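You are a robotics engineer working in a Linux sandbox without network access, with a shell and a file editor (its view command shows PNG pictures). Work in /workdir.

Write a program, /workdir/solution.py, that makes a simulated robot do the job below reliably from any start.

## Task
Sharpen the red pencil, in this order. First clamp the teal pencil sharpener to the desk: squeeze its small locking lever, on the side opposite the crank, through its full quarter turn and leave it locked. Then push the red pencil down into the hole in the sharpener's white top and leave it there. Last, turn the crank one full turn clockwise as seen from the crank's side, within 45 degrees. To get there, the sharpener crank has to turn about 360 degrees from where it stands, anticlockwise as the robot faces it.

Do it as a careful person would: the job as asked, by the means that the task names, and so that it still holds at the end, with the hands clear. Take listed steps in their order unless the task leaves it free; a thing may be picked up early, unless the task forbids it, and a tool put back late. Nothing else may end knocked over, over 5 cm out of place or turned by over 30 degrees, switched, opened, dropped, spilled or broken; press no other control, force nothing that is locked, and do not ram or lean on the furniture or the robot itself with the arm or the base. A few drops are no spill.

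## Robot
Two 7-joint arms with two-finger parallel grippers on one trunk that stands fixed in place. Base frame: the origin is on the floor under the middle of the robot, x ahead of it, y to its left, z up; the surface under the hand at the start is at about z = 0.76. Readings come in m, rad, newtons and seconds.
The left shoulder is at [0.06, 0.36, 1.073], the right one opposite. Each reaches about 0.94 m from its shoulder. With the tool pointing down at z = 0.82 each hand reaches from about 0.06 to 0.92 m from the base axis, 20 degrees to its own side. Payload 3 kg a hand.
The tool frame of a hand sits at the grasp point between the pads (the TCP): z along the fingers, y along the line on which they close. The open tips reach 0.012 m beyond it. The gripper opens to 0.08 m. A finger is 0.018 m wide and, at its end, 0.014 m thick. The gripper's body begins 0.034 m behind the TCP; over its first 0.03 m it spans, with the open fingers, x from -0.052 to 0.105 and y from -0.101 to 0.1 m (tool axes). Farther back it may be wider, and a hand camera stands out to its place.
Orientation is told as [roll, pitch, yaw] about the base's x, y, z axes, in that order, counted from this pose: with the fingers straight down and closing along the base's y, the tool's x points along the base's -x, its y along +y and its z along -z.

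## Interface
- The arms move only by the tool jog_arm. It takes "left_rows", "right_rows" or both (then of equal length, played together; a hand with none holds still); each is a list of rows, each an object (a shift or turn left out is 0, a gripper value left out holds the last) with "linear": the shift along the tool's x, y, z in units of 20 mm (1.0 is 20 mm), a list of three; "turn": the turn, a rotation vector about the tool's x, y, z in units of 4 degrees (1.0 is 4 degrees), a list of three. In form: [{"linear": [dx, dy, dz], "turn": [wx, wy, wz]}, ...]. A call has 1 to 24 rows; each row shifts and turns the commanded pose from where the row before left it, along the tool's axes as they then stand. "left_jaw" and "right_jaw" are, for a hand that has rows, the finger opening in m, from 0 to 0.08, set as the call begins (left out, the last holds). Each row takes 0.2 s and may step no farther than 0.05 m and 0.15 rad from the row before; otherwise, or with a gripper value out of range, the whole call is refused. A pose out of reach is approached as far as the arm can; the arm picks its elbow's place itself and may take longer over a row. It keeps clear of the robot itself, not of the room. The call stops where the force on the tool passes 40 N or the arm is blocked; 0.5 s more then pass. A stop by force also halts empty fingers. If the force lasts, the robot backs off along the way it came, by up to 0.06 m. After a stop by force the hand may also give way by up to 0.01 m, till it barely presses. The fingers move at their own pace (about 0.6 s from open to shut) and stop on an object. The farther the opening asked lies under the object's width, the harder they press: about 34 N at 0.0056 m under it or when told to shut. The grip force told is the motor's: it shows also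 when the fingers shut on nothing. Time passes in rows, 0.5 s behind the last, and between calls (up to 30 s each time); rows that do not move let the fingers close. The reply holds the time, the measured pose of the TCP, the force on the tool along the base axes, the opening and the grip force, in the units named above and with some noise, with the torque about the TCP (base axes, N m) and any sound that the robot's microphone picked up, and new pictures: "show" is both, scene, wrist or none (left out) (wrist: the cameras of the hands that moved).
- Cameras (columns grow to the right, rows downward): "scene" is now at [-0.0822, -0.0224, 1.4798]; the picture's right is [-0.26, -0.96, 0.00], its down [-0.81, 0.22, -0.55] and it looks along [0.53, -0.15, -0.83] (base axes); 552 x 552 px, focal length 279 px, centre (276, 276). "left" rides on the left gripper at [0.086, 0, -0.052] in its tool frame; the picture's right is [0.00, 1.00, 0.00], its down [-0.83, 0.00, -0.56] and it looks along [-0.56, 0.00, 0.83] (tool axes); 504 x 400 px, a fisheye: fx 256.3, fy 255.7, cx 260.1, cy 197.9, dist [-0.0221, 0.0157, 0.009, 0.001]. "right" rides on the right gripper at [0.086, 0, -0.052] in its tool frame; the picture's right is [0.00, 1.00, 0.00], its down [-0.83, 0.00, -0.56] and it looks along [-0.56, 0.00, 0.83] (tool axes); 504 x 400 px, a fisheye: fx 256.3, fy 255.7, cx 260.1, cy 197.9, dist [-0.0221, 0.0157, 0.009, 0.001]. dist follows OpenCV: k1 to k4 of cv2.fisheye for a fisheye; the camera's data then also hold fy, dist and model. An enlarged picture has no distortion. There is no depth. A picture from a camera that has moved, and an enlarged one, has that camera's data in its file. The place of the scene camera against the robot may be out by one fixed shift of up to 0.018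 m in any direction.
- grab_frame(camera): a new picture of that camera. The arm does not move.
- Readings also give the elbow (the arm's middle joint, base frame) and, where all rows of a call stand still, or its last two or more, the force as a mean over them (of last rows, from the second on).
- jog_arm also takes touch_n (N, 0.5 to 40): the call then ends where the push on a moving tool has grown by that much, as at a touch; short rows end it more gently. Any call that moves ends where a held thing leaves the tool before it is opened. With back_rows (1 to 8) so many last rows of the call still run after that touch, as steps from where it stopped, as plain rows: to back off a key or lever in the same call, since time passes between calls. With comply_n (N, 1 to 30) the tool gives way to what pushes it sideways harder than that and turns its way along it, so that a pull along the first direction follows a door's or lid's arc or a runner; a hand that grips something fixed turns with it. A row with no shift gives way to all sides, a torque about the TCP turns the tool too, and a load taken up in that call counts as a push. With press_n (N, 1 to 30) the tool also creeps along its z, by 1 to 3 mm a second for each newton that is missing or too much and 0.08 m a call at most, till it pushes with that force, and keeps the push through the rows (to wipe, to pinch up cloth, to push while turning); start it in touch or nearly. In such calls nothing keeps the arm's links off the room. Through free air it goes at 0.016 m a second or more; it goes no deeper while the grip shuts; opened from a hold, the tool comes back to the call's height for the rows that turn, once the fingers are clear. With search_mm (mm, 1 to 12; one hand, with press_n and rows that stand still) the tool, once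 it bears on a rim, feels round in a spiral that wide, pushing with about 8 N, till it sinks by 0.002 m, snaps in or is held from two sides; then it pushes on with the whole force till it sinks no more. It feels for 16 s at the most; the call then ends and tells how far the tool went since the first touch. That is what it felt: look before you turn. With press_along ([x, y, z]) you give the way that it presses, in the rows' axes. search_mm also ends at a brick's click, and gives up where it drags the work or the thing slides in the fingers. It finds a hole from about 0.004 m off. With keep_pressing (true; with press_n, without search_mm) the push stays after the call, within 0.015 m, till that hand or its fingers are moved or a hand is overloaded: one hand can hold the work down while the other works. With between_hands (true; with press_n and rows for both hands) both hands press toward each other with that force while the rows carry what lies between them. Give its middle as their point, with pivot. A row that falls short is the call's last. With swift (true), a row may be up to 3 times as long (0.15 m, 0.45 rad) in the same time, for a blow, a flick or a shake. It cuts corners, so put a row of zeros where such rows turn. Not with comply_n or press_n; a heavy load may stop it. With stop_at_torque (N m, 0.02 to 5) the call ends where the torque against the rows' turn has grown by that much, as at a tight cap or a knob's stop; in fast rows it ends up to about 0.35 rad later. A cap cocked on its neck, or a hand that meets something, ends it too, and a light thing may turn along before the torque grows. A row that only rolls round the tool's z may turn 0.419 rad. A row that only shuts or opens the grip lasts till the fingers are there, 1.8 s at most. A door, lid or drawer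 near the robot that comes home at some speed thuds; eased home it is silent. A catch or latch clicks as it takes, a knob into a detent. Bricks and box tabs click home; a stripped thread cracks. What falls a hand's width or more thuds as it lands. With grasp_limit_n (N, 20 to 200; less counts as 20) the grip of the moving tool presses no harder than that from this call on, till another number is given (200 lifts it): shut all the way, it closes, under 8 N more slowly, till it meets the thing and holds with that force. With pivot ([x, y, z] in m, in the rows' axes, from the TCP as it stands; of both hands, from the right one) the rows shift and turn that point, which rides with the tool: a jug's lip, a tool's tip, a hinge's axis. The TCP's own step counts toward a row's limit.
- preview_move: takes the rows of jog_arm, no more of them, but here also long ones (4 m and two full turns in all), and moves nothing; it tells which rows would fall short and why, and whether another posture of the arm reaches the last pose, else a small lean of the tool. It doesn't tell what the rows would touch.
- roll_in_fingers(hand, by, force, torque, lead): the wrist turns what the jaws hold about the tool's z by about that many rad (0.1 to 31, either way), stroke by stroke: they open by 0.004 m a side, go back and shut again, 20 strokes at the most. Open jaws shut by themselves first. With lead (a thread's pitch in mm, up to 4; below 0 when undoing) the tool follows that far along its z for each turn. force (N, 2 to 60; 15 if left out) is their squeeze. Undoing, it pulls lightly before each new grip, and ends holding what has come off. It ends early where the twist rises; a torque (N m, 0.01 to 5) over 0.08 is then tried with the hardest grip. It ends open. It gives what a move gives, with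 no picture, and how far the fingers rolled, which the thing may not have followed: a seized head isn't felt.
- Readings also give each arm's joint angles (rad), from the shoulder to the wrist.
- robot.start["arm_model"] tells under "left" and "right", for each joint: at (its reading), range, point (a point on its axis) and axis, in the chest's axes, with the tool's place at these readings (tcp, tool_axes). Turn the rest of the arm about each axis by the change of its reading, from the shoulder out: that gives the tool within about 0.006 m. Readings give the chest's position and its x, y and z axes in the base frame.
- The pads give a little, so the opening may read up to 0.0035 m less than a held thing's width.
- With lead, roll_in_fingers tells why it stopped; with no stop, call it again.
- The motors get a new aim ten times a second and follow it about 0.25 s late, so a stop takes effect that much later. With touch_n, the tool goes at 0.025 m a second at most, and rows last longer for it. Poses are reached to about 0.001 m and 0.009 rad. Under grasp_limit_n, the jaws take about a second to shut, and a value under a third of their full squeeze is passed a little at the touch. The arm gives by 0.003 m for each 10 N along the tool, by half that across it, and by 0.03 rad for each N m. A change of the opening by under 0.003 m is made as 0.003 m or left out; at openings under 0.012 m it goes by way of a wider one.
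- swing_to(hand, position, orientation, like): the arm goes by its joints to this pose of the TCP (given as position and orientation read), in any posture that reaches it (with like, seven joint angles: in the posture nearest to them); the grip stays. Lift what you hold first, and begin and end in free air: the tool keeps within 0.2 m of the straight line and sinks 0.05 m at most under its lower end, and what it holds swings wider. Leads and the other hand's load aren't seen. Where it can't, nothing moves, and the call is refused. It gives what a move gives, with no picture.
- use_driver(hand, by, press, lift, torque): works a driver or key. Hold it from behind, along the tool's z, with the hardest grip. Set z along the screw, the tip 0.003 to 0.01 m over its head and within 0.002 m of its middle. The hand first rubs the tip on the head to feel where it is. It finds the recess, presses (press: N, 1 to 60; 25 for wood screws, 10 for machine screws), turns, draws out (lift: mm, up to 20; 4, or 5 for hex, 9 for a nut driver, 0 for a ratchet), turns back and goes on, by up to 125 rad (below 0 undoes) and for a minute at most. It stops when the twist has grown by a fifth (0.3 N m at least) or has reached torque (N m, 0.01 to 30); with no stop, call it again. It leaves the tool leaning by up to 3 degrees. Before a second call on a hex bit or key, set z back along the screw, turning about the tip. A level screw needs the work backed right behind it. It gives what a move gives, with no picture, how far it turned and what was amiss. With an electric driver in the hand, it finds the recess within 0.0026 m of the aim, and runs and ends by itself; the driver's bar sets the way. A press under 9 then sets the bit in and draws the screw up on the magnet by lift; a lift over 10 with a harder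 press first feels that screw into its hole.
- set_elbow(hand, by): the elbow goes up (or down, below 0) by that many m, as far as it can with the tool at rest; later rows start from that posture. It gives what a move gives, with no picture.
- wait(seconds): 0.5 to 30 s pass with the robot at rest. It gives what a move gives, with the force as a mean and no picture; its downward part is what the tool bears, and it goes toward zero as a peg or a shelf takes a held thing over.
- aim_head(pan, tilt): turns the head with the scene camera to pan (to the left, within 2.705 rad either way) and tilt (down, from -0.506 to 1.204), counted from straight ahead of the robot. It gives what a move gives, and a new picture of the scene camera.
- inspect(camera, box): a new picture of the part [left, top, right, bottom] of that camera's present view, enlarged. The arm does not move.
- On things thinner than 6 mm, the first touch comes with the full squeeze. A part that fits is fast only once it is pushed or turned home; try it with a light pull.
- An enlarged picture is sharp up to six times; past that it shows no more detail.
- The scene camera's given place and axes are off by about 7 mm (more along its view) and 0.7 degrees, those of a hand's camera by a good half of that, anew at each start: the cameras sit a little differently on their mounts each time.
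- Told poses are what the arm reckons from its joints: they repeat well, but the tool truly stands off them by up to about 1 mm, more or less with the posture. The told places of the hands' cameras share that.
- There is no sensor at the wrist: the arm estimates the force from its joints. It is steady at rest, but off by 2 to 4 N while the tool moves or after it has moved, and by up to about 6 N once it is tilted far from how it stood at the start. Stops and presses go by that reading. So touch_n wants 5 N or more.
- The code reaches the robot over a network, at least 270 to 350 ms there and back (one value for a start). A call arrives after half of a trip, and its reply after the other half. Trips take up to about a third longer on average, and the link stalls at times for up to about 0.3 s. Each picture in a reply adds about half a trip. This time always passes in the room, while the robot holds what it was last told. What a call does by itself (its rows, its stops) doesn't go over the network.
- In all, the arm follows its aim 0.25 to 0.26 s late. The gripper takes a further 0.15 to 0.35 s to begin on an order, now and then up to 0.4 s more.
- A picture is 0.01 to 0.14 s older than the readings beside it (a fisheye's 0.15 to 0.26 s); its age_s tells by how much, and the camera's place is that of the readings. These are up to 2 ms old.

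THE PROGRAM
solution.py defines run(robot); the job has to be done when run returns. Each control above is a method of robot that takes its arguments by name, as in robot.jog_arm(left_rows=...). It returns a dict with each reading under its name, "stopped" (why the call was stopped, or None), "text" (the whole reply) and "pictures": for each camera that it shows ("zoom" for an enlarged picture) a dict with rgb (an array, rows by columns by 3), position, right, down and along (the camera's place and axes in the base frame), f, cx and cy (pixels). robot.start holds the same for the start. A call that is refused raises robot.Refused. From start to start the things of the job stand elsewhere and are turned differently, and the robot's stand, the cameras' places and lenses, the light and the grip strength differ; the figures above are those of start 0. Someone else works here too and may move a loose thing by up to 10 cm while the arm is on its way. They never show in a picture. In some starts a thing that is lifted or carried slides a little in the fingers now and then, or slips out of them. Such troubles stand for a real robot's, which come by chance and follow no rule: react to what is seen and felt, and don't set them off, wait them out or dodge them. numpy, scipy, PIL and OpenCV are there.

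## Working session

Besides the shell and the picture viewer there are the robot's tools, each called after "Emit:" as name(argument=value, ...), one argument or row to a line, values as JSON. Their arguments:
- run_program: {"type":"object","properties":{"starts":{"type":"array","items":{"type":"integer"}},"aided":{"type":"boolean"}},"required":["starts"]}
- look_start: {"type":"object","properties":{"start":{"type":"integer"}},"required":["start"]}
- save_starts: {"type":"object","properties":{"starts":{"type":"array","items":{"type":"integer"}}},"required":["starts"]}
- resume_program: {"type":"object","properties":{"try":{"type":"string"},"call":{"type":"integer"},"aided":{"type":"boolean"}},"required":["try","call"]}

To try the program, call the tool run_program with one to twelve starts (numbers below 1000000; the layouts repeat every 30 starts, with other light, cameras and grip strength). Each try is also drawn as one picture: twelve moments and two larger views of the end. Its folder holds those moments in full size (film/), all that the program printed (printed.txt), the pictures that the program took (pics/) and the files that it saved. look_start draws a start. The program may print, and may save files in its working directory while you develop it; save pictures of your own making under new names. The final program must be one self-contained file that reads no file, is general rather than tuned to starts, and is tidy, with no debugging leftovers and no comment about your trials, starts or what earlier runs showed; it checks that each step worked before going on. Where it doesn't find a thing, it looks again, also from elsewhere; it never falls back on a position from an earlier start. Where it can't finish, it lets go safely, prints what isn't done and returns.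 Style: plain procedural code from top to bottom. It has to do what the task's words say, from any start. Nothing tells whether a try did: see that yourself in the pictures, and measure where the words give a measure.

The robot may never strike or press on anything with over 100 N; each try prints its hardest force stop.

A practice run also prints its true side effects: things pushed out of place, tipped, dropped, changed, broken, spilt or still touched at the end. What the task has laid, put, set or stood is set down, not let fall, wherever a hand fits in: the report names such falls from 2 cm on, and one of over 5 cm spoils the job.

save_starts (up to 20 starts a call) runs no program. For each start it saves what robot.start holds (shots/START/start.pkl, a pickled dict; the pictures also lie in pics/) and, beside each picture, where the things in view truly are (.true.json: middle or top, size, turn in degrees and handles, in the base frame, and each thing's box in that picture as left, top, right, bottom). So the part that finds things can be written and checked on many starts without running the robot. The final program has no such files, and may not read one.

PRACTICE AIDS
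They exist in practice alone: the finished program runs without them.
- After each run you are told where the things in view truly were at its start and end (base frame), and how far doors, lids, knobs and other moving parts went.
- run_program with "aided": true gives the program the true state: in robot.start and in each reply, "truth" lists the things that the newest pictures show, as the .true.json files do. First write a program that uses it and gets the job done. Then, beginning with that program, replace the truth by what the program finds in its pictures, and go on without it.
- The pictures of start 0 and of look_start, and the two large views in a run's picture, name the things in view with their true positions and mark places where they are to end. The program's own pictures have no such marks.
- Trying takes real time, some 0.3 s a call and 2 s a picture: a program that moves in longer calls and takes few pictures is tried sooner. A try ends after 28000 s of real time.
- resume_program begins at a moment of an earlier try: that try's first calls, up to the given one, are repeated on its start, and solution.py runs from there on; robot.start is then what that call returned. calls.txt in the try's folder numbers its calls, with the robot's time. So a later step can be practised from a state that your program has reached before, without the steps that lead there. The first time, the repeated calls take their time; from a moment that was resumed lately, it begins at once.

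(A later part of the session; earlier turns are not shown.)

Emit:
resume_program(
  try="036_start225",
  call=142,
)

```text
start 225: the program ran to its end; ended at 293 s after 1 calls; force stops 0; side effects: red pencil is still touched; picture: runs/037_start225/film.png
truly, at the start (base frame, m): suction lever middle [0.564, 0.142, 0.803], turned to 0.0 degrees (shut 0.0, open 90.0); coloured pencil middle [0.328, -0.231, 0.763], turned -167.0 degrees; sharpener hole top [0.606, 0.126, 0.845], turned 70.0 degrees; sharpener crank middle [0.655, 0.108, 0.851], turned to 0.0 degrees (shut 0.0, open 360.0); dial middle [0.74, -0.11, 0.808], turned to 0.0 degrees (shut 0.0, open 355.0); rubber stamp middle [0.67, -0.22, 0.799], turned -78.0 degrees; pencil sharpener middle [0.606, 0.126, 0.82], turned 70.0 degrees; reading timer middle [0.74, -0.11, 0.777], turned -90.0 degrees; scribbled card middle [0.6, 0.31, 0.76], its own corners [[0.544, 0.359, 0.76], [0.583, 0.238, 0.76], [0.656, 0.261, 0.76], [0.617, 0.382, 0.76]], 100% lying open; reading record card middle [0.56, -0.295, 0.76], turned -90.0 degrees; shavings tray middle [0.602, 0.116, 0.789], turned 70.0 degrees; the mystery of the old mill cover middle [0.462, 0.518, 0.804], turned to -0.0 degrees (shut 0.0, open 178.0); paperback book middle [0.462, 0.518, 0.799], turned -49.0 degrees; hattie and the kite cover middle [0.46, 0.516, 0.794], turned to -0.0 degrees (shut 0.0, open 178.0); ink pad middle [0.734, -0.32, 0.767], turned 0.0 degrees; paperback book middle [0.46, 0.516, 0.787], turned -49.0 degrees
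truly, at the end (base frame, m): suction lever middle [0.557, 0.115, 0.786], turned to 90.0 degrees (shut 0.0, open 90.0); coloured pencil middle [0.617, 0.116, 0.921], turned 153.0 degrees; sharpener hole top [0.609, 0.121, 0.847], turned 73.0 degrees; sharpener crank middle [0.659, 0.106, 0.851], turned to -0.2 degrees (shut 0.0, open 360.0); pencil sharpener middle [0.608, 0.121, 0.822], turned 73.0 degrees; shavings tray middle [0.603, 0.111, 0.792], turned 73.0 degrees; scribbled card middle [0.6, 0.31, 0.76], its own corners [[0.544, 0.359, 0.76], [0.583, 0.238, 0.76], [0.656, 0.261, 0.76], [0.617, 0.382, 0.76]], 100% lying open; desk lamp middle [0.865, 0.075, 0.988], turned -20.0 degrees; dial middle [0.74, -0.11, 0.808], turned to 0.0 degrees (shut 0.0, open 355.0); reading timer middle [0.74, -0.11, 0.777], turned -90.0 degrees; coloured pencil middle [0.38, -0.451, 0.763], turned 90.0 degrees; coloured pencil middle [0.45, -0.401, 0.763], turned 90.0 degrees; notepad middle [0.56, -0.44, 0.764], turned -88.0 degrees; felt board eraser middle [0.555, -0.56, 0.776], turned 8.0 degrees; rubber stamp middle [0.67, -0.22, 0.799], turned -78.0 degrees; reading record card middle [0.56, -0.295, 0.76], turned -90.0 degrees
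truly, parts that move: suction lever turns from 0 (shut) to 90 (open) degrees: 0 at the start, 0 to 90 on the way, 90 at the end; sharpener crank turns from 0 (shut) to 360 (open) degrees: 0 at the start, -0.2 to 0 on the way, -0.2 at the end; dial turns from 0 (shut) to 355 (open) degrees: 0 at the start, 0 to 0 on the way, 0 at the end; the mystery of the old mill cover turns from 0 (shut) to 178 (open) degrees: -0 at the start, -0 to -0 on the way, -0 at the end; hattie and the kite cover turns from 0 (shut) to 178 (open) degrees: -0 at the start, -0 to -0 on the way, -0 at the end; puzzle club cover turns from 0 (shut) to 178 (open) degrees: -0 at the start, -0 to -0 on the way, -0 at the end; the lilac summer cover turns from 0 (shut) to 178 (open) degrees: -0 at the start, -0 to -0 on the way, -0 at the end; winding key turns from 0 (shut) to 1440 (open) degrees: -0 at the start, -0 to -0 on the way, -0 at the end
```

```bash
cd /workdir && cat build.sh && wc -l src/* && cat src/00_head.py src/10_geo.py src/20_plan.py
```

```text
#!/bin/bash
# build.sh aided | dev | final
cd /workdir/src
case $1 in
 aided) cat 00_head.py 10_geo.py 20_plan.py 30_move.py 60_job.py 80_dbg.py 90_aided.py > ../solution.py;;
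 dev) cat 00_head.py 10_geo.py 20_plan.py 30_move.py 4*.py 5*.py 60_job.py 80_dbg.py $2 > ../solution.py;;
 final) cat 00_head.py 10_geo.py 20_plan.py 30_move.py 4*.py 5*.py 60_job.py | grep -v '#DBG' > ../solution.py;;
esac
python -m py_compile ../solution.py && wc -l ../solution.py
   84 src/00_head.py
   82 src/10_geo.py
  288 src/20_plan.py
  119 src/30_move.py
   69 src/40_see.py
  153 src/42_sharp.py
   45 src/44_map.py
   97 src/46_pencil.py
  162 src/50_look.py
  286 src/60_job.py
   46 src/80_dbg.py
   29 src/90_aided.py
   29 src/91_collect.py
   26 src/92_clamp.py
   21 src/93_ik.py
 1536 total
"""Clamp the pencil sharpener, put the red pencil in and turn the crank once.

The sharpener's frame has its origin under the middle of its foot, x toward the
crank and z up. Poses are 4 x 4 matrices in the base frame unless said otherwise.
The dict s holds the robot, its newest readings and what has been seen of the desk.
"""
import contextlib
import functools
import itertools

import cv2
import numpy as np
from scipy import ndimage, spatial
from scipy.optimize import least_squares
from scipy.spatial.transform import Rotation

SIDE = {"left": 1.0, "right": -1.0}
OTHER = {"left": "right", "right": "left"}
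X, Y, Z = np.eye(3)
DEG = np.pi / 180
FINGERS_DOWN = np.diag([-1.0, 1.0, -1.0, 1.0])
DESK_Z = 0.76
CAMERA_AT = np.array([0.086, 0.0, -0.052])
CAMERA_AXES = np.array([[0.0, 1.0, 0.0], [-0.8264, 0.0, -0.5631], [-0.5631, 0.0, 0.8264]])
CAMERA_DIP = 55.7
WRIST_AT = np.array([0.0, 0.0, -0.2])
FINGER_END = np.array([0.0, 0.0, 0.012])
BALL = 0.05
WAY = 10
PARK = {"left": (0.38, 0.31, 1.12), "right": (0.38, -0.42, 1.12)}
ELBOW_UP = [0.0, -0.75, 0.0, 2.6, 0.0, 1.3, 0.0]
STATIONS = {"left": [((0.36, 0.22, 1.25), 55), ((0.54, 0.3, 1.2), 0), ((0.54, 0.06, 1.2), 0)],
            "right": [((0.36, -0.3, 1.25), -55), ((0.54, -0.36, 1.2), 0), ((0.54, -0.12, 1.2), 0)]}
DETOURS = np.array([(0, 0, 0.07), (0, 0.13, 0.03), (-0.08, 0.16, 0.02), (-0.1, 0, 0.05)])
AWKWARD, CRAMPED, TOO_RISKY = 2, 4, 8
CREEP, SLOW, MEDIUM, FAST = (0.004, 0.06), (0.008, 0.06), (0.02, 0.1), (0.04, 0.14)
MAP_CORNER, MAP_CELL, MAP_SHAPE = np.array([0.15, -0.7, 0.75]), 0.008, (110, 175, 72)

HOLE_MOUTH = np.array([0.0, 0.0, 0.12])
SHARPENER_MIDDLE = np.array([0.0, 0.0, 0.06])
HOLE_DEPTH = 0.035
LEVER_HUB = np.array([-0.049, 0.0, 0.022])
LEVER_ARM = 0.032
LOCKED = 80 * DEG
CRANK_HUB = np.array([0.061, 0.0, 0.068])
CRANK_ARM = 0.036
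STROKE = 30 * DEG
PENCIL_LENGTH = 0.148
RED_LENGTH = 0.132
PENCIL_RADIUS = 0.004
PENCIL_DEPTH = 0.009
HOVER = 0.03

# Solids are given as middle, half sizes and the axis that they are round about (None for a box).
FOOT = ((0, 0, 0.003), (0.052, 0.052, 0.003), 2)
BODY = ((0, 0, 0.045), (0.0305, 0.0335, 0.039), None)
CAP = ((0, 0, 0.0975), (0.031, 0.031, 0.0135), 2)
CROWN = ((0, 0, 0.115), (0.023, 0.023, 0.005), 2)
KNOB = ((0, -0.043, 0.032), (0.006, 0.009, 0.006), 1)
TAB = ((-0.049, 0, 0.054), (0.008, 0.003, 0.008), None)
SHAFT = ((0.038, 0, 0.068), (0.007, 0.007, 0.007), 0)
WEB = ((0.043, 0, 0.086), (0.0015, 0.005, 0.023), None)
HANDLE = ((0.0612, 0, 0.104), (0.0168, 0.0073, 0.0073), 0)
CRANK_SWEEP = ((0.06, 0, 0.068), (0.018, 0.044, 0.044), 0)
STANDING_PENCIL = ((0, 0, 0.18), (0.01, 0.01, 0.06), 2)
STEM = ((-0.042, 0, 0.036), (0.0015, 0.004, 0.016), None)
TRAY = ((0, -0.0335, 0.0325), (0.026, 0.001, 0.0165), None)
TEAL, WHITE, BLACK, STEEL = (1, 0, 0), (0, 1, 0), (0, 0, 1), (0, 0, 0)
PAINTED = [(FOOT, BLACK), (BODY, TEAL), (CAP, WHITE), (CROWN, WHITE), (TRAY, WHITE), (KNOB, WHITE), (SHAFT, STEEL)]
HOUSING = [FOOT, BODY, CAP, CROWN, KNOB, SHAFT]
HAND = [
    ((0, 0, -0.071), (0.019, 0.102, 0.037), None),
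    ((-0.041, 0, -0.064), (0.011, 0.018, 0.019), None),
    ((0.092, 0, -0.068), (0.018, 0.013, 0.018), None),
    ((0.05, 0, -0.081), (0.03, 0.005, 0.012), None),
    ((0, 0, -0.135), (0.046, 0.046, 0.03), 2),
    ((0, 0, -0.127), (0.02, 0.1, 0.02), None),
]


class Upset(Exception):
    """Something did not go as planned, so the step has to be begun again."""


# ---------------------------------------------------------------- geometry

def unit(v):
    return v / np.linalg.norm(v, axis=-1, keepdims=True)


def shift(by):
    by = np.asarray(by, float)
    out = np.tile(np.eye(4), by.shape[:-1] + (1, 1))
    out[..., :3, 3] = by
    return out


def turn(rotvec, about=(0, 0, 0)):
    rotvec = np.asarray(rotvec, float)
    out = shift(np.zeros_like(rotvec))
    out[..., :3, :3] = Rotation.from_rotvec(rotvec.reshape(-1, 3)).as_matrix().reshape(rotvec.shape + (3,))
    return shift(about) @ out @ shift(-np.asarray(about, float))


def rotvec_of(pose):
    return Rotation.from_matrix(pose[..., :3, :3].reshape(-1, 3, 3)).as_rotvec().reshape(pose.shape[:-2] + (3,))


def place(pose, points):
    return np.asarray(points, float) @ np.swapaxes(pose[..., :3, :3], -1, -2) + (
        pose[..., None, :3, 3] if np.ndim(points) > 1 else pose[..., :3, 3])


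def moved_to(pose, position):
    return shift(position - pose[..., :3, 3]) @ pose


def between(start, end, part):
    """The pose that lies the given part of the way from start to end."""
    swing = turn(rotvec_of(np.linalg.inv(start) @ end) * part)
    return shift((end[..., :3, 3] - start[..., :3, 3]) * part) @ start @ swing


def apart(first, second):
    """How far two poses put a point 0.06 m out from their origin apart, at the most."""
    return np.linalg.norm((first - second)[:3, 3]) + 0.06 * np.linalg.norm(rotvec_of(np.linalg.inv(first) @ second))


def level(pose):
    """The pose set upright on the desk."""
    return shift([*pose[:2, 3], DESK_Z]) @ turn(np.arctan2(pose[1, 0], pose[0, 0]) * Z)


def fingers(opening):
    return [solid for side in (-1, 1) for solid in (
        ((0, side * (opening / 2 + 0.007), 0.002), (0.009, 0.007, 0.010), None),
        ((0, side * (opening / 2 + 0.016), -0.022), (0.011, 0.010, 0.012), None))]


def skin(solids, spacing):
    """Points spread over the surfaces of the solids."""
    points = []
    for middle, half, axis in solids:
        grid = np.stack(np.meshgrid(*[np.linspace(-1, 1, 2 + int(2 * h / spacing)) for h in half]), -1).reshape(-1, 3)
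        grid = grid[np.abs(grid).max(axis=1) == 1]
        if axis is not None:
            across = np.arange(3) != axis
            grid[:, across] /= np.maximum(np.linalg.norm(grid[:, across], axis=1, keepdims=True), 1)
        points.append(grid * half + middle)
    return np.concatenate(points)


def distance_to(solids, points):
    """The signed distance from each point to the nearest of the solids."""
    nearest = np.inf
    for middle, half, axis in solids:
        off = [np.abs(points[..., k] - middle[k]) for k in range(3)]
        if axis is None:
            out = [off[k] - half[k] for k in range(3)]
        else:
            out = [off[axis] - half[axis], np.hypot(off[axis - 1], off[axis - 2]) - half[axis - 1]]
        outside = np.sqrt(sum(np.maximum(d, 0) ** 2 for d in out))
        nearest = np.minimum(nearest, outside + np.minimum(np.maximum.reduce(out), 0))
    return nearest


# ---------------------------------------------------------------- choosing arm poses

def joints_of(s, hand):
    return np.array(s["now"][hand + "_joint angles"])


def arm_chain(s, hand, joints):
    """The joints' points and axes and the tool's pose at these joint angles."""
    model = s["arms"][hand]
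    frame = s["chest"] @ shift(np.zeros(joints.shape[:-1] + (3,)))
    points, axes = [], []
    for k, (point, axis) in enumerate(zip(model["point"], model["axis"])):
        points.append(place(frame, point))
        axes.append(frame[..., :3, :3] @ axis)
        frame = frame @ turn(np.multiply.outer(joints[..., k] - model["at"][k], axis), point)
    tool = shift(model["tcp"])
    tool[:3, :3] = np.transpose(model["tool_axes"])
    return np.stack(points, -2), np.stack(axes, -2), frame @ tool


def arm_body(s, hand, joints):
    """The tool's pose, and the middles of balls of BALL radius that cover the arm from elbow to flange."""
    points, axes, tool = arm_chain(s, hand, joints)
    elbow, wrist = points[..., 3, :], points[..., 4, :]
    plate = -SIDE[hand] * 0.07 * axes[..., 5, :]
    balls = [place(tool, (0, 0, -0.17)), place(tool, (0, 0, -0.215)), wrist, wrist + plate]
    balls += [wrist + (elbow - wrist) * part + plate * bulge
              for part, bulge in ((0.25, 1), (0.5, 0.7), (0.5, 0), (0.75, 0), (1, 0.8), (1, -0.8))]
    return tool, np.stack(balls, -2)


def travel(hand, start, goals, steps):
    """Paths to the goals on which the wrist goes straight and the hand spins the way its last joint allows."""
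    def split(pose):
        lean = pose @ FINGERS_DOWN
        spin = np.arctan2(lean[..., 1, 0] - lean[..., 0, 1], lean[..., 0, 0] + lean[..., 1, 1])
        spin = SIDE[hand] * ((SIDE[hand] * spin + 260 * DEG) % (2 * np.pi) - 260 * DEG)
        spin = np.multiply.outer(spin, Z)
        return np.concatenate([place(pose, WRIST_AT), rotvec_of(lean @ turn(-spin)), spin], -1)[..., None, :]

    mix = split(start) + (split(goals) - split(start)) * (np.arange(1, steps + 1) / steps)[:, None]
    return shift(mix[..., :3]) @ turn(mix[..., 3:6]) @ turn(mix[..., 6:]) @ FINGERS_DOWN @ shift(-WRIST_AT)


def follow(s, hand, paths):
    """Joint angles along each path, moving them as little as the arm itself does; and how far each pose is missed."""
    low, high = np.transpose(s["arms"][hand]["range"])
    joints = np.tile(joints_of(s, hand), (len(paths), 1))
    lead_in = travel(hand, arm_chain(s, hand, joints[0])[2], paths[:, 0], 4)
    angles, misses = [], []
    for goal in np.swapaxes(np.concatenate([lead_in, paths], 1), 0, 1):
        for part in (0.5, 1, 1, 1):
            points, axes, tool = arm_chain(s, hand, joints)
            error = np.concatenate([goal[:, :3, 3] - tool[:, :3, 3], 0.2 * rotvec_of(goal @ np.linalg.inv(tool))], 1)
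            jac = np.concatenate([np.cross(axes, tool[:, None, :3, 3] - points), 0.2 * axes], 2)
            pull = np.linalg.solve(np.swapaxes(jac, 1, 2) @ jac + 1e-4 * np.eye(6), part * error[..., None])
            joints = np.clip(joints + np.clip((jac @ pull)[..., 0], -0.4, 0.4), low, high)
        angles.append(joints)
        misses.append(np.linalg.norm(error, axis=1))
    return np.stack(angles[4:], 1), np.stack(misses[4:], 1)


def lack(value, wanted, least):
    """0 where the value is as wanted, 1 where it is down to the least that will do."""
    return (np.maximum(wanted - value, 0) / (wanted - least)) ** 2


def arms_cost(tool, balls, other_tool, other_balls):
    """The cost of two arms coming near each other, given their tools' poses and their balls."""
    solids = HAND + [((0, 0, -0.011), (0.011, 0.03, 0.023), None)]
    gaps = [distance_to(solids, place(np.linalg.inv(other_tool) @ tool, skin(solids, 0.05))) + 0.015,
            distance_to(solids, place(np.linalg.inv(other_tool), balls)) - BALL,
            distance_to(solids, place(np.linalg.inv(tool), other_balls)) - BALL,
            np.linalg.norm(balls[..., None, :] - other_balls[..., None, :, :], axis=-1).min(-1) - 2 * BALL]
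    return lack(np.min([gap.min(-1) for gap in gaps], axis=0), 0.055, 0.025)


def room_gap(s, points):
    """How far the points are from the things that were mapped on the desk."""
    cells = np.clip(((points - MAP_CORNER) / MAP_CELL).astype(int), 0, np.array(MAP_SHAPE) - 1)
    return s["room"][cells[..., 0], cells[..., 1], cells[..., 2]]


def rate(s, hand, paths, carried=()):
    """The cost of each path, under about 1 where it is safe, and the joint angles along it.

    It counts reach, joint limits, posture, the sharpener, the desk, the other things on it and the other arm.
    """
    joints, miss = follow(s, hand, paths)
    low, high = np.transpose(s["arms"][hand]["range"])
    shell = skin(HAND + list(carried), 0.016)
    inward = np.linalg.inv(s["sharpener"])
    other = arm_body(s, OTHER[hand], joints_of(s, OTHER[hand]))
    worst = 0
    for step in range(paths.shape[1]):
        tools, angles = paths[:, step], joints[:, step]
        points, balls = place(tools, shell), arm_body(s, hand, angles)[1]
        worst = np.maximum(worst, [
            lack(-miss[:, step], -0.001, -0.004),
            lack(np.minimum(angles - low, high - angles).min(-1), 0.45, 0.08),
            lack(angles[:, 3], 1.2, 0.6),
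            lack(-np.abs(angles[:, 2]), -0.7, -1.7),
            lack(distance_to(s["solids"], place(inward @ tools, shell)).min(-1), 0.012, 0.004),
            lack(distance_to(s["solids"], place(inward, balls)).min(-1) - BALL, 0.03, 0.005),
            lack(points[..., 2].min(-1) - DESK_Z, 0.03, 0.012),
            lack(balls[..., 2].min(-1) - BALL - DESK_Z, 0.13, 0.06),
            arms_cost(tools, balls, *other),
            lack(room_gap(s, points).min(-1), 0.04, 0.015),
            lack(room_gap(s, balls).min(-1) - BALL, 0.07, 0.03)])
    s["costs"] = worst  #DBG
    return worst.sum(0), joints


def best_routes(s, hand, works, bias=0, carried=(), keep=12):
    """The cheapest of these series of poses, each with a way to it from where the hand is.

    Gives their costs, their poses and the joint angles along them, the cheapest first.
    """
    bias = np.zeros(len(works)) + bias
    best = np.argsort(rate(s, hand, works, carried)[0] + bias)[:keep]
    start = arm_chain(s, hand, joints_of(s, hand))[2]
    paths = []
    for offset in DETOURS * (1, SIDE[hand], 1):
        way = [shift(offset * part) @ works[best, :1] for part in (2 / 3, 1 / 3)]
        paths.append(np.concatenate([travel(hand, start, shift(offset) @ works[best, 0], WAY - 2), *way, works[best]], 1))
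    paths = np.concatenate(paths)
    cost, joints = rate(s, hand, paths, carried)
    cost = cost + np.tile(bias[best], 4) + np.repeat([0, 0.05, 0.1, 0.05], len(best))
    order = cost.reshape(4, -1).argmin(0) * len(best) + np.arange(len(best))
    order = order[np.argsort(cost[order])]
    s["costs"] = s["costs"][:, order]  #DBG
    return cost[order], paths[order], joints[order]


def supposing(s, hand=None, joints=None, **changes):
    """A copy of the state in which an arm stands elsewhere or something else is changed."""
    now = dict(s["now"], **({hand + "_joint angles": joints} if hand else {}))
    return dict(s, now=now, **changes)


def leaning(roll, pitch, yaw):
    """Tool poses for all mixes of these degrees: fingers down, pitched, spun, then rolled about x."""
    roll, pitch, yaw = np.transpose(list(itertools.product(roll, pitch, yaw)))[..., None] * DEG
    return turn(roll * X) @ turn(yaw * Z) @ turn(pitch * Y) @ FINGERS_DOWN


def hold_works():
    """In the sharpener's frame: ways to take it by its cap, from poised to round the cap."""
    grips = shift((0, 0, 0.101)) @ leaning([0], [-60, -45, -30, -15, 15, 30], range(0, 360, 20))
    return np.stack([grips @ shift(-back * Z) for back in (0.06, 0.03, 0)], 1)


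def press_works():
    """In the sharpener's frame: ways to bring shut fingertips down to just over its top."""
    tools = leaning([0], [-60, -45, -30, -15, 15, 30], range(0, 360, 20))
    tools = tools @ shift(np.outer(np.sign(tools[:, 2, 0]), 0.009 * X) - FINGER_END)
    return np.stack([shift(HOLE_MOUTH + height * Z) @ tools for height in (0.05, 0.025, 0.003)], 1)


def nudge_works():
    """In the sharpener's frame: ways to bring shut fingertips down beside its cap and up close to it."""
    tools = leaning([0], [-30, -45], range(0, 360, 20)) @ shift(0.009 * X - FINGER_END)
    inward = unit(tools[:, :3, 2] * (1, 1, 0))
    return np.stack([shift((CAP[0][2] + height) * Z - (CAP[1][0] + gap) * inward) @ tools
                     for gap, height in ((0.02, 0.04), (0.02, 0), (0.005, 0))], 1)


def lever_work(tool):
    """In the sharpener's frame: shut fingers come down beside the lever's tab and push it over."""
    tool = tool @ shift(-FINGER_END)
    points = place(tool, skin(fingers(0)[::2], 0.002))
    outward = min(-0.002, 0.012 - points[:, 0].max())
    poses = []
    for angle in np.linspace(0, 90, 7) * DEG:
        local = place(turn(-angle * X), points) + outward * X
        reach = -local[(np.abs(local[:, 0]) < 0.008) & (np.abs(local[:, 2]) < 0.008), 1].min()
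        poses.append(shift(LEVER_HUB + place(turn(angle * X), (outward, 0.003 + reach, LEVER_ARM))) @ tool)
    beside = shift(0.008 * Y) @ poses[0]
    return np.array([shift(0.03 * Z - 0.015 * X) @ beside, beside] + poses)


@functools.cache
def lever_works():
    tools = np.concatenate([leaning([-20, 0, 20], [-24, -32, -40, -50], range(-60, 61, 15)),
                            leaning([-20, 0, 20], [32, 42, 52], range(135, 226, 15))])
    works = np.array([lever_work(tool) for tool in tools])
    return works[distance_to(HOUSING, place(works, skin(HAND + fingers(0), 0.008))).min(axis=(1, 2)) > 0.004]


def lever_routes(s, hand):
    works = lever_works()
    return best_routes(s, hand, s["sharpener"] @ works, 0.5 * np.abs(works[:, 0, 1, 2]))


def lever_choice(s):
    """The cheapest way to press the sharpener down with one hand and push its lever with the other.

    Gives the cost, the pushing hand, and the holding hand's costs and routes.
    """
    options = []
    for hand in SIDE:
        push_costs, _, push_joints = lever_routes(s, hand)
        hold_costs, hold_routes, hold_joints = best_routes(s, OTHER[hand], s["sharpener"] @ press_works(), keep=40)
        pusher = arm_body(s, hand, push_joints[:, None, WAY - 3::5])
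        holder = arm_body(s, OTHER[hand], hold_joints[None, :, -1:])
        costs = push_costs[:, None] + hold_costs + arms_cost(*pusher, *holder).max(-1)
        order = np.argsort(costs.min(0))
        options.append((costs.min(), hand, hold_costs[order], hold_routes[order]))
    return min(options, key=lambda option: option[0])


def stroke_works(angle, sweep, camera_outside):
    """In the sharpener's frame: ways to hold the crank's handle at this angle and go on with it by sweep.

    The handle doesn't spin, so the hand turns along as far as the handle would else roll out of the fingers.
    """
    rolls = range(-60, 61, 15)
    tools = leaning(rolls, range(30, 61, 10), [0]) if camera_outside else leaning(rolls, range(-38, 5, 7), [180])
    twist = sweep * abs(np.sin(angle + sweep / 2))
    return np.stack([shift(place(turn(-(angle + sweep * part) * X, CRANK_HUB), CRANK_HUB + (0.01, 0, CRANK_ARM)))
                     @ turn(twist * (0.5 - part) * X) @ tools @ shift(-0.003 * Z) for part in (0, 1 / 3, 2 / 3, 1)], 1)


def crank_choice(s):
    """The hand, and the way round that it is held, for which the worst stroke of the crank is cheapest."""
    s = supposing(s, solids=HOUSING + [STANDING_PENCIL])
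    options = []
    for hand, camera_outside in itertools.product(SIDE, (False, True)):
        works = np.concatenate([stroke_works(k * STROKE, STROKE, camera_outside) for k in (0, 2, 4, 5, 6, 7, 9)])
        costs = rate(s, hand, s["sharpener"] @ works[:, ::3])[0].reshape(7, -1)
        options.append((costs.min(1).max(), hand, camera_outside))
    return min(options)


def clear_of_handle(s, tools):
    """Where open fingers that are round the crank's handle come from and go to: back along their length and outward."""
    return shift(0.008 * s["sharpener"][:3, 0]) @ tools @ shift(-0.035 * Z)


def handle_routes(s, hand, sweep, camera_outside):
    """Ways to the crank's handle for a first stroke."""
    works = s["sharpener"] @ stroke_works(s["crank"], sweep, camera_outside)
    return best_routes(s, hand, np.concatenate([clear_of_handle(s, works[:, :1]), works], 1))


def next_stroke(s, hand, sweep, camera_outside):
    """The cheapest stroke from where the crank stands, with no more change of hold than is worth while."""
    works = s["sharpener"] @ stroke_works(s["crank"], sweep, camera_outside)
    change = np.linalg.norm(rotvec_of(np.linalg.inv(tool_pose(s, hand)) @ works[:, 0]), axis=1)
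    costs = rate(s, hand, works)[0] + 0.3 * change + 10 * (change > 65 * DEG)
    s["costs"] = s["costs"][:, np.argsort(costs)]  #DBG
    return costs.min(), works[costs.argmin()]


def pencil_solids(held):
    """Small boxes along a pencil that has the given pose in the tool's frame."""
    middles = place(held, np.outer(np.linspace(-0.5, 0.5, 9) * PENCIL_LENGTH, X))
    return [(middle, (PENCIL_RADIUS,) * 3, None) for middle in middles]


def pencil_grips():
    """Poses of the pencil in the tool's frame, x toward its point; and what speaks against each."""
    for back, facing in itertools.product((0.04, 0.025, 0.058, 0.01, -0.02, -0.05), (-1, 1)):
        held = shift((facing * back, 0, PENCIL_DEPTH)) @ FINGERS_DOWN @ turn(np.pi * (facing > 0) * Z)
        yield held, 30 * abs(back - 0.04)


def pencil_routes(s, hand, pencil, held):
    """Ways down to a place on the desk where the pencil lies or is to lie."""
    grip = pencil @ np.linalg.inv(held)
    tips = place(np.linalg.inv(s["sharpener"]) @ grip, skin(fingers(0.03), 0.01))
    works = np.array([[shift(height * Z) @ grip for height in (0.1, 0.03, 0)]])
    return best_routes(s, hand, works, lack(distance_to(s["solids"], tips).min(), 0.008, 0.003))


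def insert_routes(s, hand, held):
    """Ways to bring the pencil upright over the hole, side on to the head and in its sight, and to push it in from there."""
    mouth = place(s["sharpener"], HOLE_MOUTH)
    upright = turn(np.outer(np.arange(0, 360, 10) * DEG, Z)) @ turn(90 * DEG * Y) @ np.linalg.inv(held)
    over = shift(mouth + (PENCIL_LENGTH / 2 + HOVER) * Z) @ upright[:, None]
    pushed_in = rate(s, hand, shift(-(HOVER + HOLE_DEPTH) * Z) @ over, fingers(0.03))[0]
    balls = arm_body(s, hand, follow(s, hand, over)[0])[1]
    sight = np.linspace(s["lenses"]["scene"]["position"], mouth + PENCIL_LENGTH / 2 * Z, 60)[:, None]
    hidden = lack(np.linalg.norm(balls - sight, axis=-1).min(axis=(1, 2)) - BALL, 0.06, 0.01)
    unseen = sum(upright[:, :3, 2] @ way > 0.9 for way in s["unseen"])
    return best_routes(s, hand, over, pushed_in + lack(np.abs(upright[:, 0, 1]), 0.9, 0.5) + hidden + unseen, pencil_solids(held))
```

```bash
cd /workdir && cat src/30_move.py src/40_see.py src/50_look.py
```

```text
# ---------------------------------------------------------------- moving

def call(s, control, **arguments):
    try:
        reply = getattr(s["robot"], control)(**arguments)
    except s["robot"].Refused as refusal:
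        raise Upset(f"{control} was refused: {refusal}") from refusal
    sounds(s, reply)  #DBG
    s["now"] = {**s["now"], **reply}
    return reply


def tool_pose(s, hand):
    pose = shift(s["now"][hand + "_position"])
    pose[:3, :3] = Rotation.from_euler("xyz", s["now"][hand + "_orientation"]).as_matrix()
    return pose @ FINGERS_DOWN


def grip_width(s, hand):
    return s["now"][hand + "_grip_width"]


def jog(s, hand, path, pace=SLOW, jaw=None, **options):
    """Plays the path, whose first pose stands for the hand's present aim. False if the arm was stopped."""
    rows = []
    for start, end in zip(path[:-1], path[1:]):
        step = np.linalg.inv(start) @ end
        count = 1 + int(max(np.linalg.norm(step[:3, 3]) / pace[0], np.linalg.norm(rotvec_of(step)) / pace[1]))
        for k in range(count):
            row = np.linalg.inv(between(start, end, k / count)) @ between(start, end, (k + 1) / count)
            rows.append({"linear": (row[:3, 3] / 0.02).tolist(), "turn": (rotvec_of(row) / (4 * DEG)).tolist()})
    if jaw is not None:
        options[hand + "_jaw"] = jaw
    for first in range(0, len(rows), 24):
        if call(s, "jog_arm", **{hand + "_rows": rows[first:first + 24]}, **options)["stopped"]:
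            dbg(s, "stopped", hand, s["now"]["stopped"], s["now"][hand + "_contact_force"])  #DBG
            return False
    return True


def go(s, hand, poses, pace=SLOW, jaw=None, **options):
    """Takes the hand through these poses in free air."""
    if not jog(s, hand, [tool_pose(s, hand), *poses], pace, jaw, **options):
        raise Upset(f"the {hand} arm was stopped on its way: {s['now']['stopped']}")


def stand(s, hand, rows, jaw=None, **options):
    """Rows without motion, to work the fingers or to press."""
    return jog(s, hand, [np.eye(4)] * (rows + 1), jaw=jaw, **options)


def press(s, hand, way, force, rows, **options):
    """Presses with this force along a way that is given in the base frame."""
    return stand(s, hand, rows, press_n=force, press_along=(unit(way) @ tool_pose(s, hand)[:3, :3]).tolist(), **options)


def holds(s, hand, width):
    """Whether the fingers are pressing on something of about this width."""
    return s["now"][hand + "_grasp_force"] > 5 and abs(grip_width(s, hand) + 0.002 - width) < 0.002 + 0.1 * width


def park(s, hand, carried=()):
    """Takes the hand from free air to its resting place by the safest of a few ways, and puts the elbow back up."""
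    tool, rest = tool_pose(s, hand), shift(PARK[hand]) @ FINGERS_DOWN
    by_joints = arm_chain(s, hand, np.linspace(joints_of(s, hand), ELBOW_UP, 11)[1:-1])[2]
    paths = np.array([travel(hand, tool, rest, 10)] + [
        [shift(offset / 2) @ tool, shift(offset) @ tool, *travel(hand, shift(offset) @ tool, rest, 8)]
        for offset in DETOURS * (1, SIDE[hand], 1)] + [[*by_joints, rest]])
    costs = rate(s, hand, paths, [*fingers(grip_width(s, hand)), *carried])[0] + 0.05 * np.arange(len(paths))
    dbg(s, "park", hand, costs)  #DBG
    go(s, hand, paths[costs.argmin()], FAST)
    if abs(joints_of(s, hand)[2]) > 0.35:
        dbg(s, "swing", hand, joints_of(s, hand))  #DBG
        with contextlib.suppress(Upset):
            call(s, "swing_to", hand=hand, position=list(PARK[hand]), orientation=[0, 0, 0], like=ELBOW_UP)


def arrive(s, hand, costs, routes, jaw=None):
    """Goes along the best route's way and on to the first pose of its work. Gives the poses of that work."""
    if costs[0] > TOO_RISKY:
        raise Upset(f"the {hand} arm has too little room")
    s["last"] = hand
    foreseen = follow(s, hand, routes[:1])[0][0, WAY]  #DBG
    go(s, hand, routes[0, :WAY - 2], FAST, jaw)
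    go(s, hand, routes[0, WAY - 2:WAY + 1], MEDIUM)
    dbg(s, "arrived", hand, joints_of(s, hand), "off", float(np.abs(foreseen - joints_of(s, hand)).max()), (tool_pose(s, hand) - routes[0, WAY])[:3, 3] * 1000)  #DBG
    return routes[0, WAY:]


def let_go(s, hand):
    """Opens the fingers, if they hold something."""
    if s["now"][hand + "_grasp_force"] > 5 and grip_width(s, hand) > 0.003:
        stand(s, hand, 5, jaw=min(grip_width(s, hand) + 0.024, 0.08))


def withdraw(s):
    """Lets go, draws the fingers back along their length and brings both hands to rest, the last to come first."""
    hands = s["last"], OTHER[s["last"]]
    for hand in hands:
        let_go(s, hand)
    for hand, _ in itertools.product(hands, range(3)):
        if np.linalg.norm(tool_pose(s, hand)[:3, 3] - PARK[hand]) > 0.02:
            with contextlib.suppress(Upset):
                jog(s, hand, [np.eye(4), shift(-0.06 * Z)])
                park(s, hand)


def attempt(s, step, *arguments):
    """Runs a step and brings the hands to rest, however it ends. Gives what the step gives, None after a setback."""
    try:
        result = step(s, *arguments)
    except Upset as problem:
        print("Setback:", problem)
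        dbg(s, "SETBACK", problem)  #DBG
        result = None
    withdraw(s)
    return result


# ---------------------------------------------------------------- pictures

def project(picture, points):
    """The pixels at which the picture shows these points."""
    x, y, z = [(points - picture["position"]) @ picture[axis] for axis in ("right", "down", "along")]
    if "dist" in picture:
        radius = np.hypot(x, y) + 1e-9
        angle = np.arctan2(radius, z)
        scale = angle * np.polyval([*picture["dist"][::-1], 1], angle ** 2) / radius
    else:
        scale = 1 / np.maximum(z, 1e-6)
    return np.stack([picture["f"] * scale * x + picture["cx"], picture.get("fy", picture["f"]) * scale * y + picture["cy"]], -1)


def sample(picture, grid):
    """The picture's colours at a grid of points, NaN where it doesn't show them."""
    pixels = (project(picture, grid) - 0.5).astype(np.float32)
    return cv2.remap(picture["rgb"].astype(np.float32), pixels, None, cv2.INTER_LINEAR, borderValue=(np.nan,) * 3)


def plane_grid(middle, right, down, columns, rows):
    return middle + (np.arange(columns) - (columns - 1) / 2)[:, None] * right + (
        np.arange(rows) - (rows - 1) / 2)[:, None, None] * down


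def shoot(s, camera, target=None, reach=0.11):
    """A new picture of a camera, enlarged round the target if one is given."""
    if target is None:
        picture = call(s, "grab_frame", camera=camera)["pictures"][camera]
    else:
        lens = dict(s["lenses"][camera])
        if camera in SIDE:
            tool = tool_pose(s, camera)
            lens.update(zip(("right", "down", "along"), CAMERA_AXES @ tool[:3, :3].T), position=place(tool, CAMERA_AT))
        middle = project(lens, target)
        half = lens["f"] * reach / np.linalg.norm(target - lens["position"])
        box = np.clip([middle - half, middle + half], 0, lens["rgb"].shape[1::-1]).round().astype(int)
        picture = call(s, "inspect", camera=camera, box=box.ravel().tolist())["pictures"]["zoom"]
    picture = dict(picture, camera=camera, told=picture["position"], turned=np.eye(3),
                   arms={hand: (tool_pose(s, hand), arm_body(s, hand, joints_of(s, hand))[1], grip_width(s, hand))
                         for hand in SIDE})
    if camera in SIDE:
        picture["turned"] = tool_pose(s, camera)[:3, :3]
    keep(s, picture)  #DBG
    return corrected(picture, s["offsets"])


def corrected(picture, offsets):
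    """The picture with its camera's place put right by the offset found for that camera's mount."""
    return dict(picture, position=picture["told"] + picture["turned"] @ offsets[picture["camera"]])


def look_poses(target, azimuths, dips, distances):
    """Tool poses from which the hand's camera looks at the target, for all mixes of these values."""
    tools = leaning([0], np.array(dips) - CAMERA_DIP, azimuths)
    return np.concatenate([shift(target) @ tools @ shift(-CAMERA_AT - distance * CAMERA_AXES[2]) for distance in distances])


def look_from(s, hand, poses, bias=0):
    """Takes the hand to the cheapest of these poses. False if none is safe."""
    paths = travel(hand, tool_pose(s, hand), poses, 6)
    costs = rate(s, hand, paths, fingers(0.08))[0] + bias
    if costs.min() > 1.5:
        return False
    s["last"] = hand
    go(s, hand, [*paths[costs.argmin()], poses[costs.argmin()]], FAST, 0.08)
    return True


# ---------------------------------------------------------------- going to look

def survey(s):
    """Looks over the whole desk with both hands, finds the sharpener and maps the other things."""
    for drawn_back in (0, 0.06, 0.12):
        triples = []
        for hand in SIDE:
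            for position, yaw in STATIONS[hand]:
                station = shift(position - drawn_back * X * (yaw == 0)) @ leaning([0], [-22], [yaw])[0]
                triples.append([])
                for corner in shift(np.array([(-0.035, 0), (0, 0.04), (0.035, 0)]) @ CAMERA_AXES[:2]):
                    go(s, hand, [*travel(hand, tool_pose(s, hand), station @ corner, 2), station @ corner], FAST, 0.08)
                    triples[-1].append(shoot(s, hand))
            park(s, hand)
        if spot_sharpener(s, [triple[-1] for triple in triples]):
            map_room(s, [pair for triple in triples for pair in itertools.combinations(triple, 2)])
            return
    raise Upset("the sharpener is not to be seen")


def measure_sharpener(s, loose=True):
    """Measures the sharpener's pose, lever and crank from several sides; searches for it if it is gone."""
    for _ in range(4):
        s["tag"] = "sharp"  #DBG
        target, pictures = place(s["sharpener"], SHARPENER_MIDDLE), []
        for hand in SIDE:
            for azimuth in (80, 45, 5):
                poses = look_poses(target, -SIDE[hand] * (azimuth + np.array([0, -12, 12, -24])), [45, 35], [0.3, 0.26])
                if look_from(s, hand, poses, 0.03 * np.arange(len(poses))):
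                    pictures.append(shoot(s, hand, target))
            park(s, hand)
        if len(pictures) >= 2:
            trial = supposing(s)
            fit_sharpener(trial, pictures, 0.003, 0.04, loose * np.arange(-180, 181, 12))
            fit_sharpener(trial, pictures, 0.0015, 0.015, loose * np.arange(-12, 13, 3), True)
            fit_lever_and_crank(trial, pictures)
            fit_sharpener(trial, pictures, 0.0008, 0.005, loose * np.arange(-3, 4), True)
            qualities = [sighting(trial, picture, 0.003)[0] for picture in pictures]
            measured(trial, qualities)  #DBG
            moved = np.linalg.norm((trial["sharpener"] - s["sharpener"])[:3, 3])
            if moved < 0.03 and min(qualities) > 0.2 and np.median(qualities) > 0.45:
                s.update(trial)
                return
        s["tag"] = "map"  #DBG
        survey(s)
    raise Upset("the sharpener can't be measured")


def doubt(s, name, pose):
    """Breaks the step off to look for a thing anew, unless that was just done and it was found at this same pose."""
    if apart(s["doubted"], pose) > 0.005:
        s["doubted"] = pose
        raise Upset(f"the {name} is no longer where it was")


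def check_sharpener(s, hand):
    """Makes sure, with the camera of a hand that is near it, that the sharpener has not been moved."""
    s["tag"] = "stay"  #DBG
    quality, off = sighting(s, shoot(s, hand), 0.03)
    dbg(s, "stayed", quality, off * 1000)  #DBG
    if quality < 0.15 or np.linalg.norm(off) > 0.008:
        doubt(s, "sharpener", s["sharpener"])


def pencil_seen_closely(s, guess):
    """The pose of the pencil that seems to lie at the guess, from a close look; None if it isn't there."""
    pictures, target = [], guess[:3, 3]
    hand = "left" if target[1] > -0.05 else "right"
    for azimuth in (0, 50, 95, -40):
        poses = look_poses(target, -SIDE[hand] * (azimuth + np.array([0, 15, -15])), [65, 50], [0.26, 0.33])
        if look_from(s, hand, poses, 0.03 * np.arange(len(poses))):
            pictures.append(shoot(s, hand, target, 0.13))
            pencil, certainty = lying_pencil(pictures, guess, 0.012)
            dbg(s, "close", hand, azimuth, certainty, pencil_error(s, pencil), dbg_list)  #DBG
            dbg_list.clear()  #DBG
            if certainty > 15:
                break
    park(s, hand)
    if pictures and certainty > 10 and room_gap(s, pencil[:3, 3] + 0.03 * Z) > 0.015:
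        return pencil
    return None


def find_pencil(s):
    """Searches the desk for the red pencil, with the head first and then with the hands."""
    s["tag"] = "find"  #DBG
    wrong = []
    for camera in ("scene", "left", "right") * 2:
        if camera in SIDE:
            position, yaw = STATIONS[camera][-1]
            drawn_back = 0.2 if len(wrong) < 3 else 0
            look_from(s, camera, shift(position - drawn_back * X) @ leaning([0], [-10, 0], [yaw]))
        picture = shoot(s, camera)
        if camera in SIDE:
            park(s, camera)
        guess = red_line(picture, shift((0.55, 0, DESK_Z + PENCIL_RADIUS)), (0.4, 0.6), range(0, 180, 4), wrong)
        dbg(s, "guess", camera, guess[:2, 3] * 1000)  #DBG
        pencil = pencil_seen_closely(s, guess)
        if pencil is not None:
            return pencil
        wrong.append(guess)
    raise Upset("the red pencil is not to be seen")


def pencil_under(s, hand, pencil):
    """The pose of the pencil as the hand that hovers over it sees it now."""
    s["tag"] = "hover"  #DBG
    seen, _ = lying_pencil([shoot(s, hand)], pencil, 0.022)
    if seen is not None and seen[:3, 0] @ pencil[:3, 0] < 0:
        seen = seen @ shift((RED_LENGTH - PENCIL_LENGTH) * X) @ turn(np.pi * Z)
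    dbg(s, "hover", pencil_error(s, seen), dbg_list)  #DBG
    dbg_list.clear()  #DBG
    if seen is not None and apart(seen, pencil) < 0.02:
        return seen
    doubt(s, "pencil", pencil)
    return pencil


def views_of_hole(s, hand, toward):
    """Pictures of the hole and what is over it: by the head and, if more are asked for, by the given hand.

    They look roughly along the level direction toward.
    """
    s["tag"] = "hole"  #DBG
    target = place(s["sharpener"], HOLE_MOUTH) + 0.03 * Z
    yield shoot(s, "scene", target, 0.19)
    for spread in ((0, -15, 15, -30, 30), (-45, 45, -60, 60)):
        azimuths = np.arctan2(toward[1], toward[0]) / DEG + np.array(spread)
        if look_from(s, hand, look_poses(target, azimuths, [15, 25], [0.3, 0.36])):
            picture = shoot(s, hand, target, 0.19)
            park(s, hand)
            yield picture


def see_held_pencil(s, hand, held):
    """The pose that the pencil has in the tool's frame while it is held over the hole."""
    tool = tool_pose(s, hand)
    for picture in views_of_hole(s, OTHER[hand], tool[:3, 1] * np.sign(tool[0, 1])):
        seen = pencil_over_hole(s, picture, tool @ held)
        dbg(s, "held", picture["camera"], seen and held_error(s, seen[0]), "model", held_error(s, tool @ held))  #DBG
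        if seen and (abs(seen[1] - RED_LENGTH) < 0.008 or apart(seen[0], tool @ held) < 0.008):
            return np.linalg.inv(tool) @ seen[0]
    if holds(s, hand, 2 * PENCIL_RADIUS):
        s["unseen"].append(tool[:3, 2])
    raise Upset("the pencil in the fingers is not to be seen")


def pencil_stands(s):
    """Whether the pencil stands in the hole, down to its bottom."""
    mouth = place(s["sharpener"], HOLE_MOUTH)
    for picture in views_of_hole(s, "left" if mouth[1] > -0.05 else "right", X):
        way = mouth - picture["position"]
        upright = shift(mouth + (PENCIL_LENGTH / 2 - HOLE_DEPTH) * Z) @ turn(np.arctan2(way[0], -way[1]) * Z) @ turn(90 * DEG * Y)
        seen = pencil_over_hole(s, picture, upright)
        if seen:
            lower_end = place(seen[0], (RED_LENGTH - PENCIL_LENGTH / 2) * X)
            dbg(s, "stands", (lower_end - mouth) * 1000, seen[1], truths(s, "p"))  #DBG
            if np.linalg.norm(lower_end - mouth) < 0.008 and abs(seen[1] - (PENCIL_LENGTH - HOLE_DEPTH)) < 0.014:
                return True
    return False
```

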